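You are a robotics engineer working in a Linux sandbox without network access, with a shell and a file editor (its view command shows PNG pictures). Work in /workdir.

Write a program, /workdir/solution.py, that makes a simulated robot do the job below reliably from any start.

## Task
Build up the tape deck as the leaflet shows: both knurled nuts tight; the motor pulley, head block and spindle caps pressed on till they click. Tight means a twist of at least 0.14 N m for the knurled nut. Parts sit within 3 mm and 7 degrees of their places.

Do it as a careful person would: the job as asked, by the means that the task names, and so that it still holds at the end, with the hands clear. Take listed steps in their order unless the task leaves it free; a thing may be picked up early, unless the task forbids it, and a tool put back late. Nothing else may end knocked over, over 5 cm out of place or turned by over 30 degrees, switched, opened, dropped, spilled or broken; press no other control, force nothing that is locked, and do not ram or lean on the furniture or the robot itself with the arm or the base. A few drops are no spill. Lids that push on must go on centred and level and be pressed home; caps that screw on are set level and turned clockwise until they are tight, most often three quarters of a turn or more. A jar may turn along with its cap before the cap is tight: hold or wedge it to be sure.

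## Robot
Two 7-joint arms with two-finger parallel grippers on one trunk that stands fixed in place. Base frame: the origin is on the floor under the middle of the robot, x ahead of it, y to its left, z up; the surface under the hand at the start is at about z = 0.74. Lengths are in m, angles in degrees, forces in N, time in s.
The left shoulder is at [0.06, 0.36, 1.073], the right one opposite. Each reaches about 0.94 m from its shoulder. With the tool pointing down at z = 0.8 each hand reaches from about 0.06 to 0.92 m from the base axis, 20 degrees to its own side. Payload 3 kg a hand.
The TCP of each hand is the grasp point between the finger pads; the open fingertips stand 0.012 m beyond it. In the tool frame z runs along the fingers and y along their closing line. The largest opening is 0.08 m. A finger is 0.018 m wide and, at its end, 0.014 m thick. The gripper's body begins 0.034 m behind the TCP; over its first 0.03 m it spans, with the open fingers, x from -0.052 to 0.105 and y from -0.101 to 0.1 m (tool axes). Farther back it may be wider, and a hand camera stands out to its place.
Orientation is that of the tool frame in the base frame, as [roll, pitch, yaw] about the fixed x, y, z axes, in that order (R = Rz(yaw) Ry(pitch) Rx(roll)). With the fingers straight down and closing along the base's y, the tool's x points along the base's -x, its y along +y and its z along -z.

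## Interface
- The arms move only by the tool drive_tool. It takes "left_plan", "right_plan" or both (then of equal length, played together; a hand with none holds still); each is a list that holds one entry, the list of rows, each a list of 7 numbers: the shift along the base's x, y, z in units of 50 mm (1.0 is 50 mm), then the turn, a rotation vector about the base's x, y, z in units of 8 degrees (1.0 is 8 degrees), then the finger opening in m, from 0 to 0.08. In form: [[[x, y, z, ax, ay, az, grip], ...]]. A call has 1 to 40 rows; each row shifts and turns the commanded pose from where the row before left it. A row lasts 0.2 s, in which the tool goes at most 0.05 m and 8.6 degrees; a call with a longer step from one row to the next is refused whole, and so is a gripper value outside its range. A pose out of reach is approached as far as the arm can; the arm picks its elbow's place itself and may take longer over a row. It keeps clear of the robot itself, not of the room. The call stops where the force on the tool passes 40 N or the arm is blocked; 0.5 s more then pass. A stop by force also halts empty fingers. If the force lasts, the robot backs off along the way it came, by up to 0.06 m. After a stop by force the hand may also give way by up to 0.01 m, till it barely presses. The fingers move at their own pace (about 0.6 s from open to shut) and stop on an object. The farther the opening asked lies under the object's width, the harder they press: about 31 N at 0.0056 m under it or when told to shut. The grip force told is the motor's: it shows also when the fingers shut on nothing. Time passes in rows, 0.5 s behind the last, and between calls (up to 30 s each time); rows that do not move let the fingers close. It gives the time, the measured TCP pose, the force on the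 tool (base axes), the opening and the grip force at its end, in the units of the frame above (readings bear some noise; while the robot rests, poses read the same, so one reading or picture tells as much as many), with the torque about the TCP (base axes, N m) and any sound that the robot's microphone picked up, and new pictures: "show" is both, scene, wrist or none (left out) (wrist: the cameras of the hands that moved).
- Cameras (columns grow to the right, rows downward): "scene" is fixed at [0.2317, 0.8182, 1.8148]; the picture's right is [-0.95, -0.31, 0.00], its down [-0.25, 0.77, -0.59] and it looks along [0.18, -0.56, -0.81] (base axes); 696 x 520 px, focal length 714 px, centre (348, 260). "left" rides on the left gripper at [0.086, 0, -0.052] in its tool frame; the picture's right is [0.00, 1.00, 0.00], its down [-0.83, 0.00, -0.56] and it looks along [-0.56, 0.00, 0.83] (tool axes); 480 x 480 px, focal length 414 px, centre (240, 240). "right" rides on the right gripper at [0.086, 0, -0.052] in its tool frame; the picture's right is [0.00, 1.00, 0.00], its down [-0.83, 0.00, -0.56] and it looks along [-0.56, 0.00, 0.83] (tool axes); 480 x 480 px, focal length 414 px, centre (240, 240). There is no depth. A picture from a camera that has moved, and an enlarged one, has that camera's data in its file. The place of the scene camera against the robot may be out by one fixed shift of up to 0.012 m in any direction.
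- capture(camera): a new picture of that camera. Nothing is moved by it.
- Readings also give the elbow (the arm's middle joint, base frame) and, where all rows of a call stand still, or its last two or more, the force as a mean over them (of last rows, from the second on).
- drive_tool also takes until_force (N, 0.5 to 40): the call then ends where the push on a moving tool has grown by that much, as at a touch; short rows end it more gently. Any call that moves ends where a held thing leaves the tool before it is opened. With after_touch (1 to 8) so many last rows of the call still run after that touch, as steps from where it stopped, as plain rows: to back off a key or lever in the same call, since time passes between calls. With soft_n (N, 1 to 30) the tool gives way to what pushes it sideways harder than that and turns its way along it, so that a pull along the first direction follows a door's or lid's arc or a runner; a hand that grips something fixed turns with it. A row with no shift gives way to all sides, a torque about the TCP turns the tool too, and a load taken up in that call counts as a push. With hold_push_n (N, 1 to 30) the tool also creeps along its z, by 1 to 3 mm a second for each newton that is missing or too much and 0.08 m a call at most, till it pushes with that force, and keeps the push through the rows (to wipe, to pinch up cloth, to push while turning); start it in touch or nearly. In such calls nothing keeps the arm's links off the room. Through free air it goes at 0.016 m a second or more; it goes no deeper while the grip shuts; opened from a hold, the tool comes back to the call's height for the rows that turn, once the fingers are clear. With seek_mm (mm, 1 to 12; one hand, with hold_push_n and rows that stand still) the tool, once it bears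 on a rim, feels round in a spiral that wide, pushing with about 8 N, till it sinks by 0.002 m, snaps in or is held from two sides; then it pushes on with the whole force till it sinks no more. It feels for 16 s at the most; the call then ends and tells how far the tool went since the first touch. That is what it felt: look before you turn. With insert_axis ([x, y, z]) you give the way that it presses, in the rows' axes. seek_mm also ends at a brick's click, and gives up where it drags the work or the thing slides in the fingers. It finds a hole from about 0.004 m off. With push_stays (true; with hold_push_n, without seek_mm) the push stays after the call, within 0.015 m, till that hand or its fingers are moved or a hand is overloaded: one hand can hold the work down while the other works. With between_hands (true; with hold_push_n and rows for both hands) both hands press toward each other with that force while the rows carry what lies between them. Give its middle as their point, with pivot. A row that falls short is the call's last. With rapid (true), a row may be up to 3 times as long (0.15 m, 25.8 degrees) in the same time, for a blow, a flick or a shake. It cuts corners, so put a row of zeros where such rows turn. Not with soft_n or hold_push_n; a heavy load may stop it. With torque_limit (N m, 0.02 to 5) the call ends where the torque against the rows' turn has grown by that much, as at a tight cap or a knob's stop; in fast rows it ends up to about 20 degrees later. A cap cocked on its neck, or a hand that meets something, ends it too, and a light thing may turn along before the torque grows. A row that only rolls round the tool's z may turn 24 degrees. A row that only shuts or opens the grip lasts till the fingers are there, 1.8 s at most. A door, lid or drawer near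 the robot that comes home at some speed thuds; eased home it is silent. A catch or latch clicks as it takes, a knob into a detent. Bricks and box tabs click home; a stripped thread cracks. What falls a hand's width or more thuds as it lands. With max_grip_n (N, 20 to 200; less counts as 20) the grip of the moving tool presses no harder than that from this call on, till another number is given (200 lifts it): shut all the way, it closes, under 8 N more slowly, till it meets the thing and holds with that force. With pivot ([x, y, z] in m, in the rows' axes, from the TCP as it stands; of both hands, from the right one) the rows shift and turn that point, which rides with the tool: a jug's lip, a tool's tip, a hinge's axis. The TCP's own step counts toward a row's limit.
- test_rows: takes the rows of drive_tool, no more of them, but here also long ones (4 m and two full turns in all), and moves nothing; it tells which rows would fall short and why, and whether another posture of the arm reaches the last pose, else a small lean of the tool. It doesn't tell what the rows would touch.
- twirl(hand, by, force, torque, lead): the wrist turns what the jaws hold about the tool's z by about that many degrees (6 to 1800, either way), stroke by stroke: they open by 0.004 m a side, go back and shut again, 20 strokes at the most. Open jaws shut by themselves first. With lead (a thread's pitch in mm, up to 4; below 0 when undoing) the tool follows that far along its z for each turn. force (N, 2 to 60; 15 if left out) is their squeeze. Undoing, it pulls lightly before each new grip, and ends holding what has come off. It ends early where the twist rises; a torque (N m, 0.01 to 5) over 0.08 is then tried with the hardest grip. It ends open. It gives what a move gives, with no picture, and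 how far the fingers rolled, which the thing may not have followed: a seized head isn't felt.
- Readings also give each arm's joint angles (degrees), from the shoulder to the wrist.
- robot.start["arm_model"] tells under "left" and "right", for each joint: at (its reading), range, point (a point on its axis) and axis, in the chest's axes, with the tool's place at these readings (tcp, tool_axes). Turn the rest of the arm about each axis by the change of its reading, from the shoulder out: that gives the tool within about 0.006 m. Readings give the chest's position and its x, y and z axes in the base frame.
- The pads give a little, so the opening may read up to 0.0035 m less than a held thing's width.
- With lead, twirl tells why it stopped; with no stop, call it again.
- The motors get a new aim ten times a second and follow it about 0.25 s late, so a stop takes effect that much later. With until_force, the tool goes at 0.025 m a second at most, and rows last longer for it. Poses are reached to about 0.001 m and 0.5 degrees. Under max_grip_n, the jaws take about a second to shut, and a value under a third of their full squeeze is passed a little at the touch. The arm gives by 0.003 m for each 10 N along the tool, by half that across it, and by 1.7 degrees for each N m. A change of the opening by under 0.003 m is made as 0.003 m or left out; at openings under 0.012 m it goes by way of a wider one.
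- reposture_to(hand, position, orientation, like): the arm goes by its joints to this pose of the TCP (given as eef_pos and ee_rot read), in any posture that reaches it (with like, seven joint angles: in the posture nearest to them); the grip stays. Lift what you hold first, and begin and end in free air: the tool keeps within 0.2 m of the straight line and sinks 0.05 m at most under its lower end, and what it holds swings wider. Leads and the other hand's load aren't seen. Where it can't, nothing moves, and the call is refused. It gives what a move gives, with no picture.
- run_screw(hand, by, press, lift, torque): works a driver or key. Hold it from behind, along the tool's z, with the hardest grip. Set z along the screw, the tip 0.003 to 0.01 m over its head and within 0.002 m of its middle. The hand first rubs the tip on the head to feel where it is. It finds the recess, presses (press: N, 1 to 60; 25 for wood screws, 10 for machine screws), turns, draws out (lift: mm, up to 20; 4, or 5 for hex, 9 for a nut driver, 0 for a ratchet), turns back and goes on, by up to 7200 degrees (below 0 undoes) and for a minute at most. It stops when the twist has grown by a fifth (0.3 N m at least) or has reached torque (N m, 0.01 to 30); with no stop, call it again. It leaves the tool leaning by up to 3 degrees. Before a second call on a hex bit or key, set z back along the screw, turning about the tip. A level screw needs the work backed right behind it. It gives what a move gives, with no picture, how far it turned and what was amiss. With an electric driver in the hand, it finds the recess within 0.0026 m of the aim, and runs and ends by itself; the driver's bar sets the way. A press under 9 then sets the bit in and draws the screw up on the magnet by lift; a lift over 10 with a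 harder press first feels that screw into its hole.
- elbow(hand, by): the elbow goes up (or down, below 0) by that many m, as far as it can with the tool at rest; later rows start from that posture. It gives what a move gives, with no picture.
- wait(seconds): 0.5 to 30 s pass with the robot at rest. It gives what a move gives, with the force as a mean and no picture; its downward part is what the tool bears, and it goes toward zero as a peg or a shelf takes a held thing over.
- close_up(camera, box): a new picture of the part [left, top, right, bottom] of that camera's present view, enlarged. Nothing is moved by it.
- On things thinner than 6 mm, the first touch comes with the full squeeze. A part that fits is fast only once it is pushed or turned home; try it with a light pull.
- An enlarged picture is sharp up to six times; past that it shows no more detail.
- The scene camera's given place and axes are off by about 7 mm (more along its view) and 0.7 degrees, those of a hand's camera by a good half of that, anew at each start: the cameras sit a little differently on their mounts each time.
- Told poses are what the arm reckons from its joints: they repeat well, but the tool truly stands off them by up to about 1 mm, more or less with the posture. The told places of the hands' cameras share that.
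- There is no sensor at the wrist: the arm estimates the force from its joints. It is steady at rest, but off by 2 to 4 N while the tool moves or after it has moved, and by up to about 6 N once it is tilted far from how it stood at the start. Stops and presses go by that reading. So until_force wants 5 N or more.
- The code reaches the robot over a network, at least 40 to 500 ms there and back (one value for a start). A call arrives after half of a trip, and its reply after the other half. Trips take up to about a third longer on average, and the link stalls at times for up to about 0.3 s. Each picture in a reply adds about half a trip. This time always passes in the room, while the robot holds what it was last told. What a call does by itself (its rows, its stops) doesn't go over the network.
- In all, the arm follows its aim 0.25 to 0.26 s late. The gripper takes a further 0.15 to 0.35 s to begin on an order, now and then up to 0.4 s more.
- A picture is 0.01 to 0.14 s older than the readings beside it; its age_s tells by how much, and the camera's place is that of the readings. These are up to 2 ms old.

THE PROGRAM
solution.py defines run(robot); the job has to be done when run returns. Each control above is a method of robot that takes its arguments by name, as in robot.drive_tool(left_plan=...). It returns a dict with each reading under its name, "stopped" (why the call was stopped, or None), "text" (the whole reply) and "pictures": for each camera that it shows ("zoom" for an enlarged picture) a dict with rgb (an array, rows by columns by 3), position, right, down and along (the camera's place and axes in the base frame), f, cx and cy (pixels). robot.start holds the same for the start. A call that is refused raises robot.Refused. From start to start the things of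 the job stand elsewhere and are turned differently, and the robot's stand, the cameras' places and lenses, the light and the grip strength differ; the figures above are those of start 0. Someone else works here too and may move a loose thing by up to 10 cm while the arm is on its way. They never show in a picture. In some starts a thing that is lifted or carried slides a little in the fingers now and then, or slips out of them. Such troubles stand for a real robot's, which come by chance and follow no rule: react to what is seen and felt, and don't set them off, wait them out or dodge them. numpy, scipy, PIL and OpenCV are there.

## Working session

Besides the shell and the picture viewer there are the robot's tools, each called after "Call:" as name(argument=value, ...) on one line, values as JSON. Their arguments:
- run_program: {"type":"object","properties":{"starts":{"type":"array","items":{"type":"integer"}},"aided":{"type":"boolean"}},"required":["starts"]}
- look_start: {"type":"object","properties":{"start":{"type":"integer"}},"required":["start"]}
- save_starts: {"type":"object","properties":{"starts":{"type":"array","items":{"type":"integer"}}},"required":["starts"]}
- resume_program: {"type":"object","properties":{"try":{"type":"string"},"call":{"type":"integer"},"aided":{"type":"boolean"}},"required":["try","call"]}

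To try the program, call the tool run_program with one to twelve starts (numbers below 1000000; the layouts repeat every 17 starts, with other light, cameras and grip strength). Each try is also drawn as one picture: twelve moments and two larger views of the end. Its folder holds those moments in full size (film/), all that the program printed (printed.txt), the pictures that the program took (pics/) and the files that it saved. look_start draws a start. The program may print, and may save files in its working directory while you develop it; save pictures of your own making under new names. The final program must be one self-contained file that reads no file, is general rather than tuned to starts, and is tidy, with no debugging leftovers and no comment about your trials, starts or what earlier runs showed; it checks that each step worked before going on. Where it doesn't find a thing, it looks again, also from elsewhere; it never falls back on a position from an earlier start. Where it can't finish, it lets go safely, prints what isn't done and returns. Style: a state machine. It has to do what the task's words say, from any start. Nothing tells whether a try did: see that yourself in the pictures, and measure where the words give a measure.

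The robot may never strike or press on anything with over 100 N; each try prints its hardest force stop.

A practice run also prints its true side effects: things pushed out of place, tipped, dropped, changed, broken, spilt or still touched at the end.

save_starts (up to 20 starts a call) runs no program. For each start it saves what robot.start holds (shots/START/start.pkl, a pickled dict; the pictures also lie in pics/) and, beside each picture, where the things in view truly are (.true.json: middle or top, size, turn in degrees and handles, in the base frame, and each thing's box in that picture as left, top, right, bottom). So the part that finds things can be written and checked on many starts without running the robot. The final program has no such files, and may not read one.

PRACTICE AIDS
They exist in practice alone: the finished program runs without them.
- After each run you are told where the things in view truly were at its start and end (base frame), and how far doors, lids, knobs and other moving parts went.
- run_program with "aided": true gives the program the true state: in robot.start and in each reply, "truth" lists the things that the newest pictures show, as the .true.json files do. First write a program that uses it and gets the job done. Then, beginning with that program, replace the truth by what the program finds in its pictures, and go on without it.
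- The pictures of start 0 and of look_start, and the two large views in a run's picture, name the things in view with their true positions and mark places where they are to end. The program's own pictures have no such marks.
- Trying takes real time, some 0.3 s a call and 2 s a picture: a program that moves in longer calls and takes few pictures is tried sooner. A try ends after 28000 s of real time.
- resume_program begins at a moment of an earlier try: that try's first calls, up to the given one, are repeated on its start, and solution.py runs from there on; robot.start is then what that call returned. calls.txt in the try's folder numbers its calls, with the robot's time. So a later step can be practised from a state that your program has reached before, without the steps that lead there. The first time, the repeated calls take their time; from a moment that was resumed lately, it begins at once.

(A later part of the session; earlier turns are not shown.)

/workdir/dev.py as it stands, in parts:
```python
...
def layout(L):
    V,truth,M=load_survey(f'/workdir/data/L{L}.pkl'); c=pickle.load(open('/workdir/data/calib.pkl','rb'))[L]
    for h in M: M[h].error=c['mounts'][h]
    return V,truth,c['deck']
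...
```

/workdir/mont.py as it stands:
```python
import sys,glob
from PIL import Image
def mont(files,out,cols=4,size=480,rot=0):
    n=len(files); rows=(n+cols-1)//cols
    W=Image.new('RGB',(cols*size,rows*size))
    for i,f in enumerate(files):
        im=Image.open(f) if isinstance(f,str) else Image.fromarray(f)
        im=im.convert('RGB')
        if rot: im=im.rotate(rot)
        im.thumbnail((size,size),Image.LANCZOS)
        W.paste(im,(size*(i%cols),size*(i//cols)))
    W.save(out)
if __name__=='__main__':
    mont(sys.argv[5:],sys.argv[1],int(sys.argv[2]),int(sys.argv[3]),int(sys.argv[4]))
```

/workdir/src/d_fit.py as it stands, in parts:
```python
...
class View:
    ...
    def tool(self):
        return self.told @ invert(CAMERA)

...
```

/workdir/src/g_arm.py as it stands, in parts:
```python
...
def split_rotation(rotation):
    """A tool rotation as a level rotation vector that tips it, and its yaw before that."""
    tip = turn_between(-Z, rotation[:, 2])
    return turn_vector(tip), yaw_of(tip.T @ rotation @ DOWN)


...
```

```bash
cd /workdir && OMP_NUM_THREADS=1 python - <<'E'
from dev import *
for L in (0,12):
    V,truth,deck=layout(L); print(deck[:3,3])
    for v in V: print(v.tag,v.hand,v.rgb.shape,'cam',v.told[:3,3],'tool',v.tool[:3,3],'yaw %.0f lean %.0f'%(split_rotation(v.tool[:3,:3])[1]/DEG,np.arcsin(v.tool[2,0])/DEG),v.opening)
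E
cat runs/016_start39/printed.txt | cut -c1-420 | head -30; head -c 1500 runs/016_start39/calls.txt; ls runs/016_start39
```

```text
[0.484 0.085 0.741]
survey right (960, 960, 3) cam [ 0.398 -0.33   1.171] tool [ 0.44 -0.33  1.08] yaw -0 lean 34 0.08
survey right (960, 960, 3) cam [ 0.559 -0.331  1.17 ] tool [ 0.626 -0.331  1.095] yaw -0 lean 17 0.08
survey right (960, 960, 3) cam [ 0.559 -0.1    1.171] tool [ 0.626 -0.1    1.096] yaw -0 lean 17 0.08
survey right (960, 960, 3) cam [ 0.398 -0.1    1.171] tool [ 0.44 -0.1   1.08] yaw -0 lean 34 0.08
calib right (960, 960, 3) cam [0.292 0.15  1.083] tool [0.373 0.122 1.031] yaw -19 lean -0 0.08
calib right (960, 960, 3) cam [ 0.304 -0.104  1.034] tool [ 0.369 -0.036  1.001] yaw 46 lean -12 0.08
calib right (960, 960, 3) cam [ 0.557 -0.105  1.085] tool [ 0.526 -0.025  1.033] yaw 111 lean 0 0.08
survey left (960, 960, 3) cam [0.4   0.379 1.17 ] tool [0.442 0.379 1.079] yaw -0 lean 34 0.08
survey left (960, 960, 3) cam [0.56 0.38 1.17] tool [0.627 0.379 1.095] yaw -0 lean 17 0.08
survey left (960, 960, 3) cam [0.56  0.139 1.171] tool [0.627 0.139 1.096] yaw -0 lean 17 0.08
survey left (960, 960, 3) cam [0.4   0.139 1.171] tool [0.442 0.139 1.079] yaw 0 lean 34 0.08
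calib left (960, 960, 3) cam [0.513 0.285 1.083] tool [0.501 0.2   1.031] yaw -98 lean -0 0.08
calib left (960, 960, 3) cam [ 0.314 -0.023  1.083] tool [0.387 0.023 1.031] yaw 32 lean -0 0.08
[0.642 0.14  0.741]
survey right (960, 960, 3) cam [ 0.4   -0.33   1.171] tool [ 0.442 -0.33   1.08 ] yaw 0 lean 34 0.0801
survey right (960, 960, 3) cam [ 0.56  -0.33   1.171] tool [ 0.627 -0.33   1.096] yaw 0 lean 17 0.0801
survey right (960, 960, 3) cam [ 0.559 -0.101  1.17 ] tool [ 0.627 -0.1    1.095] yaw 0 lean 17 0.0801
survey right (960, 960, 3) cam [ 0.4   -0.1    1.171] tool [ 0.442 -0.1    1.08 ] yaw -0 lean 34 0.0801
calib right (960, 960, 3) cam [0.457 0.223 1.083] tool [0.536 0.188 1.031] yaw -24 lean 0 0.0801
calib right (960, 960, 3) cam [ 0.445 -0.029  1.033] tool [0.517 0.032 1.   ] yaw 40 lean -12 0.0801
calib right (960, 960, 3) cam [ 0.698 -0.056  1.083] tool [0.674 0.027 1.031] yaw 106 lean -0 0.0801
survey left (960, 960, 3) cam [0.4   0.381 1.17 ] tool [0.441 0.381 1.079] yaw -0 lean 34 0.0801
survey left (960, 960, 3) cam [0.56  0.381 1.17 ] tool [0.627 0.38  1.095] yaw -0 lean 17 0.0801
survey left (960, 960, 3) cam [0.559 0.141 1.17 ] tool [0.626 0.141 1.095] yaw -0 lean 17 0.0801
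survey left (960, 960, 3) cam [0.399 0.14  1.17 ] tool [0.441 0.141 1.079] yaw 0 lean 34 0.0801
calib left (960, 960, 3) cam [0.627 0.343 1.083] tool [0.633 0.257 1.031] yaw -85 lean -0 0.0801
calib left (960, 960, 3) cam [0.399 0.233 1.034] tool [0.487 0.199 1.001] yaw -21 lean -12 0.0801
calib left (960, 960, 3) cam [ 0.497 -0.002  1.083] tool [0.558 0.058 1.031] yaw 44 lean -0 0.0801
start [([0.52, 0.163, 0.81], -119.0, 0)]
Tz [ 0.11  0.11 -0.12 -0.09  0.05  0.04  0.02  0.15] 0.034
hard [([0.52, 0.163, 0.81], -122.0, 0)]
Tz [-0.15 -0.07 -0.25 -0.18 -0.15 -0.05 -0.03 -0.11] -0.124
Tz [-0.15  0.02  0.03 -0.18 -0.08 -0.16 -0.07 -0.17] -0.095
Tz [-0.14] -0.14
Tz [0.03] 0.03
fast [([0.52, 0.163, 0.81], -122.0, 0)]
gripped                t=472.1 pos [-1.   -0.28  0.04] aim [0. 0. 0.] F [ 0.4 -1.9 -0.4] T [ 0.11 -0.12 -0.02] w 35.4 g 41 {}
head hover             t=479.0 pos [-1.36 -0.25 11.6 ] aim [ 0.  0. 12.] F [-0.8 -0.8  0. ] T [ 0.11 -0.02  0.11] w 35.4 g 41 {}
   stopped: stopped in row 6 (left hand): the force on the tool changed by as much as was as
head down              t=481.3 pos [-0.86  0.55  0.9 ] aim [-0.86  0.55  0.9 ] F [-0.6  0.4  0.5] T [-0.07  0.06  0.03] w 35.4 g 41 {'stopped': 'stopped in row 6 (left hand): the force on the tool changed '}
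head [([0.62, 0.101, 0.815], 153.0, 0)]
push 8                 t=483.1 pos [-0.66  0.35  0.7 ] aim [-0.66  0.35  0.7 ] F [-3.1  1.1  6.6] T [0.03 0.07 0.05] w 35.4 g 41 {}
head [([0.621, 0.101, 0.815], 153.0, 0)]
push 14                t=485.1 pos [-0.66  0.35  0.6 ] aim [-0.66  0.35  0.6 ] F [-5.8  2.3 12.6] T [0.06 0.11 0.05] w 35.4 g 41 {}
head [([0.621, 0.101, 0.815], 153.0, 0)]
push 20                t=487.1 pos [-0.66  0.35  0.5 ] aim [-0.66  0.35  0.5 ] F [-8.3  3.7 18.9] T [0.07 0.17 0.06] w 35.4 g 40 {}
head [([0.621, 0.101, 0.814], 153.0, 0)]
push 26                t=489.0 pos [-1.26  0.35 -0.3 ] aim [-1.26  0.35 -0.3 ] F [-11.7   5.4  26.5] T [0.15 0.24 0.02] w 35.4 g 41 {'heard': 'snap'}
head [([0.62, 0.101, 0.814], 153.0, 0)]
gripped                t=506.9 pos [-0.1  -0.6   0.08] aim [0. 0. 0.] F [ 0.5 -0.1  0.7] T [-0.23  0.15  0.1 ] w 0.0 g 32 {}
reel hover             t=512.7 pos [ 0.52  1.06 38.5 ] aim [ 0.  0. 39.] F [-0.3 -0.2  0.2] T [-0.24  0.17 -0.07] w 0.0 g 32 {}
   stopped: stopped in row 8 (right hand): the force on the tool passed its limit at 40 N (t
reel down              t=515.2 pos [ 0.12  1.36 22.2 ] aim [ 0.12  1.36 22.2 ] F [-0.2  1.7  1.5] T [-0.34 -0.06  0.09] w 0.3 g 0 {'stopped': 'stopped in row 8 (right hand): the force on the tool passed '}
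stopped in row 2 (right hand): the force on the tool passed its limit at 40 N (the readings are from after the stop); the commanded pose is now the measured one
seek                   t=522.7 pos [-4.78  3.96 22.1 ] aim [-4.78  3.96 22.1 ] F [0.  0.1 2.2] T [-0.18  0.03 -0.04] w 0.0 g 0 {'stopped': 'stopped in row 2 (right hand): the force on the tool passed '}
gripped                t=530.6 pos [ 0.5   0.   -0.01] aim [0. 0. 0.] F [0.5 0.7 0.8] T [-0.24  0.11  0.03] w 12.7 g 41 {}
reel hover             t=537.1 pos [-0.19  3.19 37.7 ] aim [ 0.   2.5 39. ] F [0.6 1.4 0.9] T [-0.32  0.13  0.04] w 12.6 g 41 {}
   stopped: stopped in row 15 (right hand): the force on the tool changed by as much as was 
1 1.4 s drive_tool
2 4.2 s drive_tool
3 6.2 s drive_tool
4 8.2 s drive_tool
5 9.5 s drive_tool
6 11.3 s drive_tool
7 13.6 s drive_tool
8 15.0 s drive_tool
9 15.2 s capture
10 15.4 s close_up
11 18.8 s drive_tool
12 20.6 s drive_tool
13 22.2 s drive_tool
14 24.7 s drive_tool
15 26.5 s drive_tool
16 27.8 s drive_tool
17 29.7 s drive_tool
18 31.9 s drive_tool
19 33.5 s drive_tool
20 33.7 s capture
21 34.0 s close_up
22 37.1 s drive_tool
23 39.0 s drive_tool
24 40.8 s drive_tool
25 43.1 s drive_tool
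26 47.9 s drive_tool
27 50.4 s drive_tool
28 52.4 s drive_tool
29 54.1 s drive_tool
30 56.2 s drive_tool
31 63.1 s drive_tool
32 64.7 s drive_tool
33 64.9 s capture
34 65.1 s close_up
35 68.1 s drive_tool
36 69.4 s drive_tool
37 71.1 s drive_tool
38 77.5 s drive_tool
39 79.6 s drive_tool
40 80.8 s drive_tool
41 82.9 s drive_tool
42 85.7 s drive_tool
43 87.1 s drive_tool
44 87.3 s capture
45 87.5 s close_up
46 89.3 s drive_tool
47 111.8 s twirl
48 112.1 s capture
49 112.3 s close_up
50 113.6 s drive_tool
51 115.2 s drive_tool
52 118.0 s drive_tool
53 120.1 s drive_tool
54 121.3 s drive_tool
55 123.3 s drive_tool
56 125.2 s drive_tool
57 126.7 s drive_tool
58 126.8 s capture
59 127.1 s close_up
60 128.9 s drive_tool
61 129.1 s capture
62 134.8 s drive_tool
63 135.0 s capture
64 175.6 s twirl
65 175.8 s capture
66 224.5 s twirl
67 224.6 s capture
68 273.6 s twirl
69 273.8 s capture
70 340.7 s twirl
71 340.9 s capture
72 406.1 s twirl
73 406.2 s capture
74 418.1 s twirl
75 418.2 s capturecalls.txt
film
film.png
pics
printed.txt
solution.py
```

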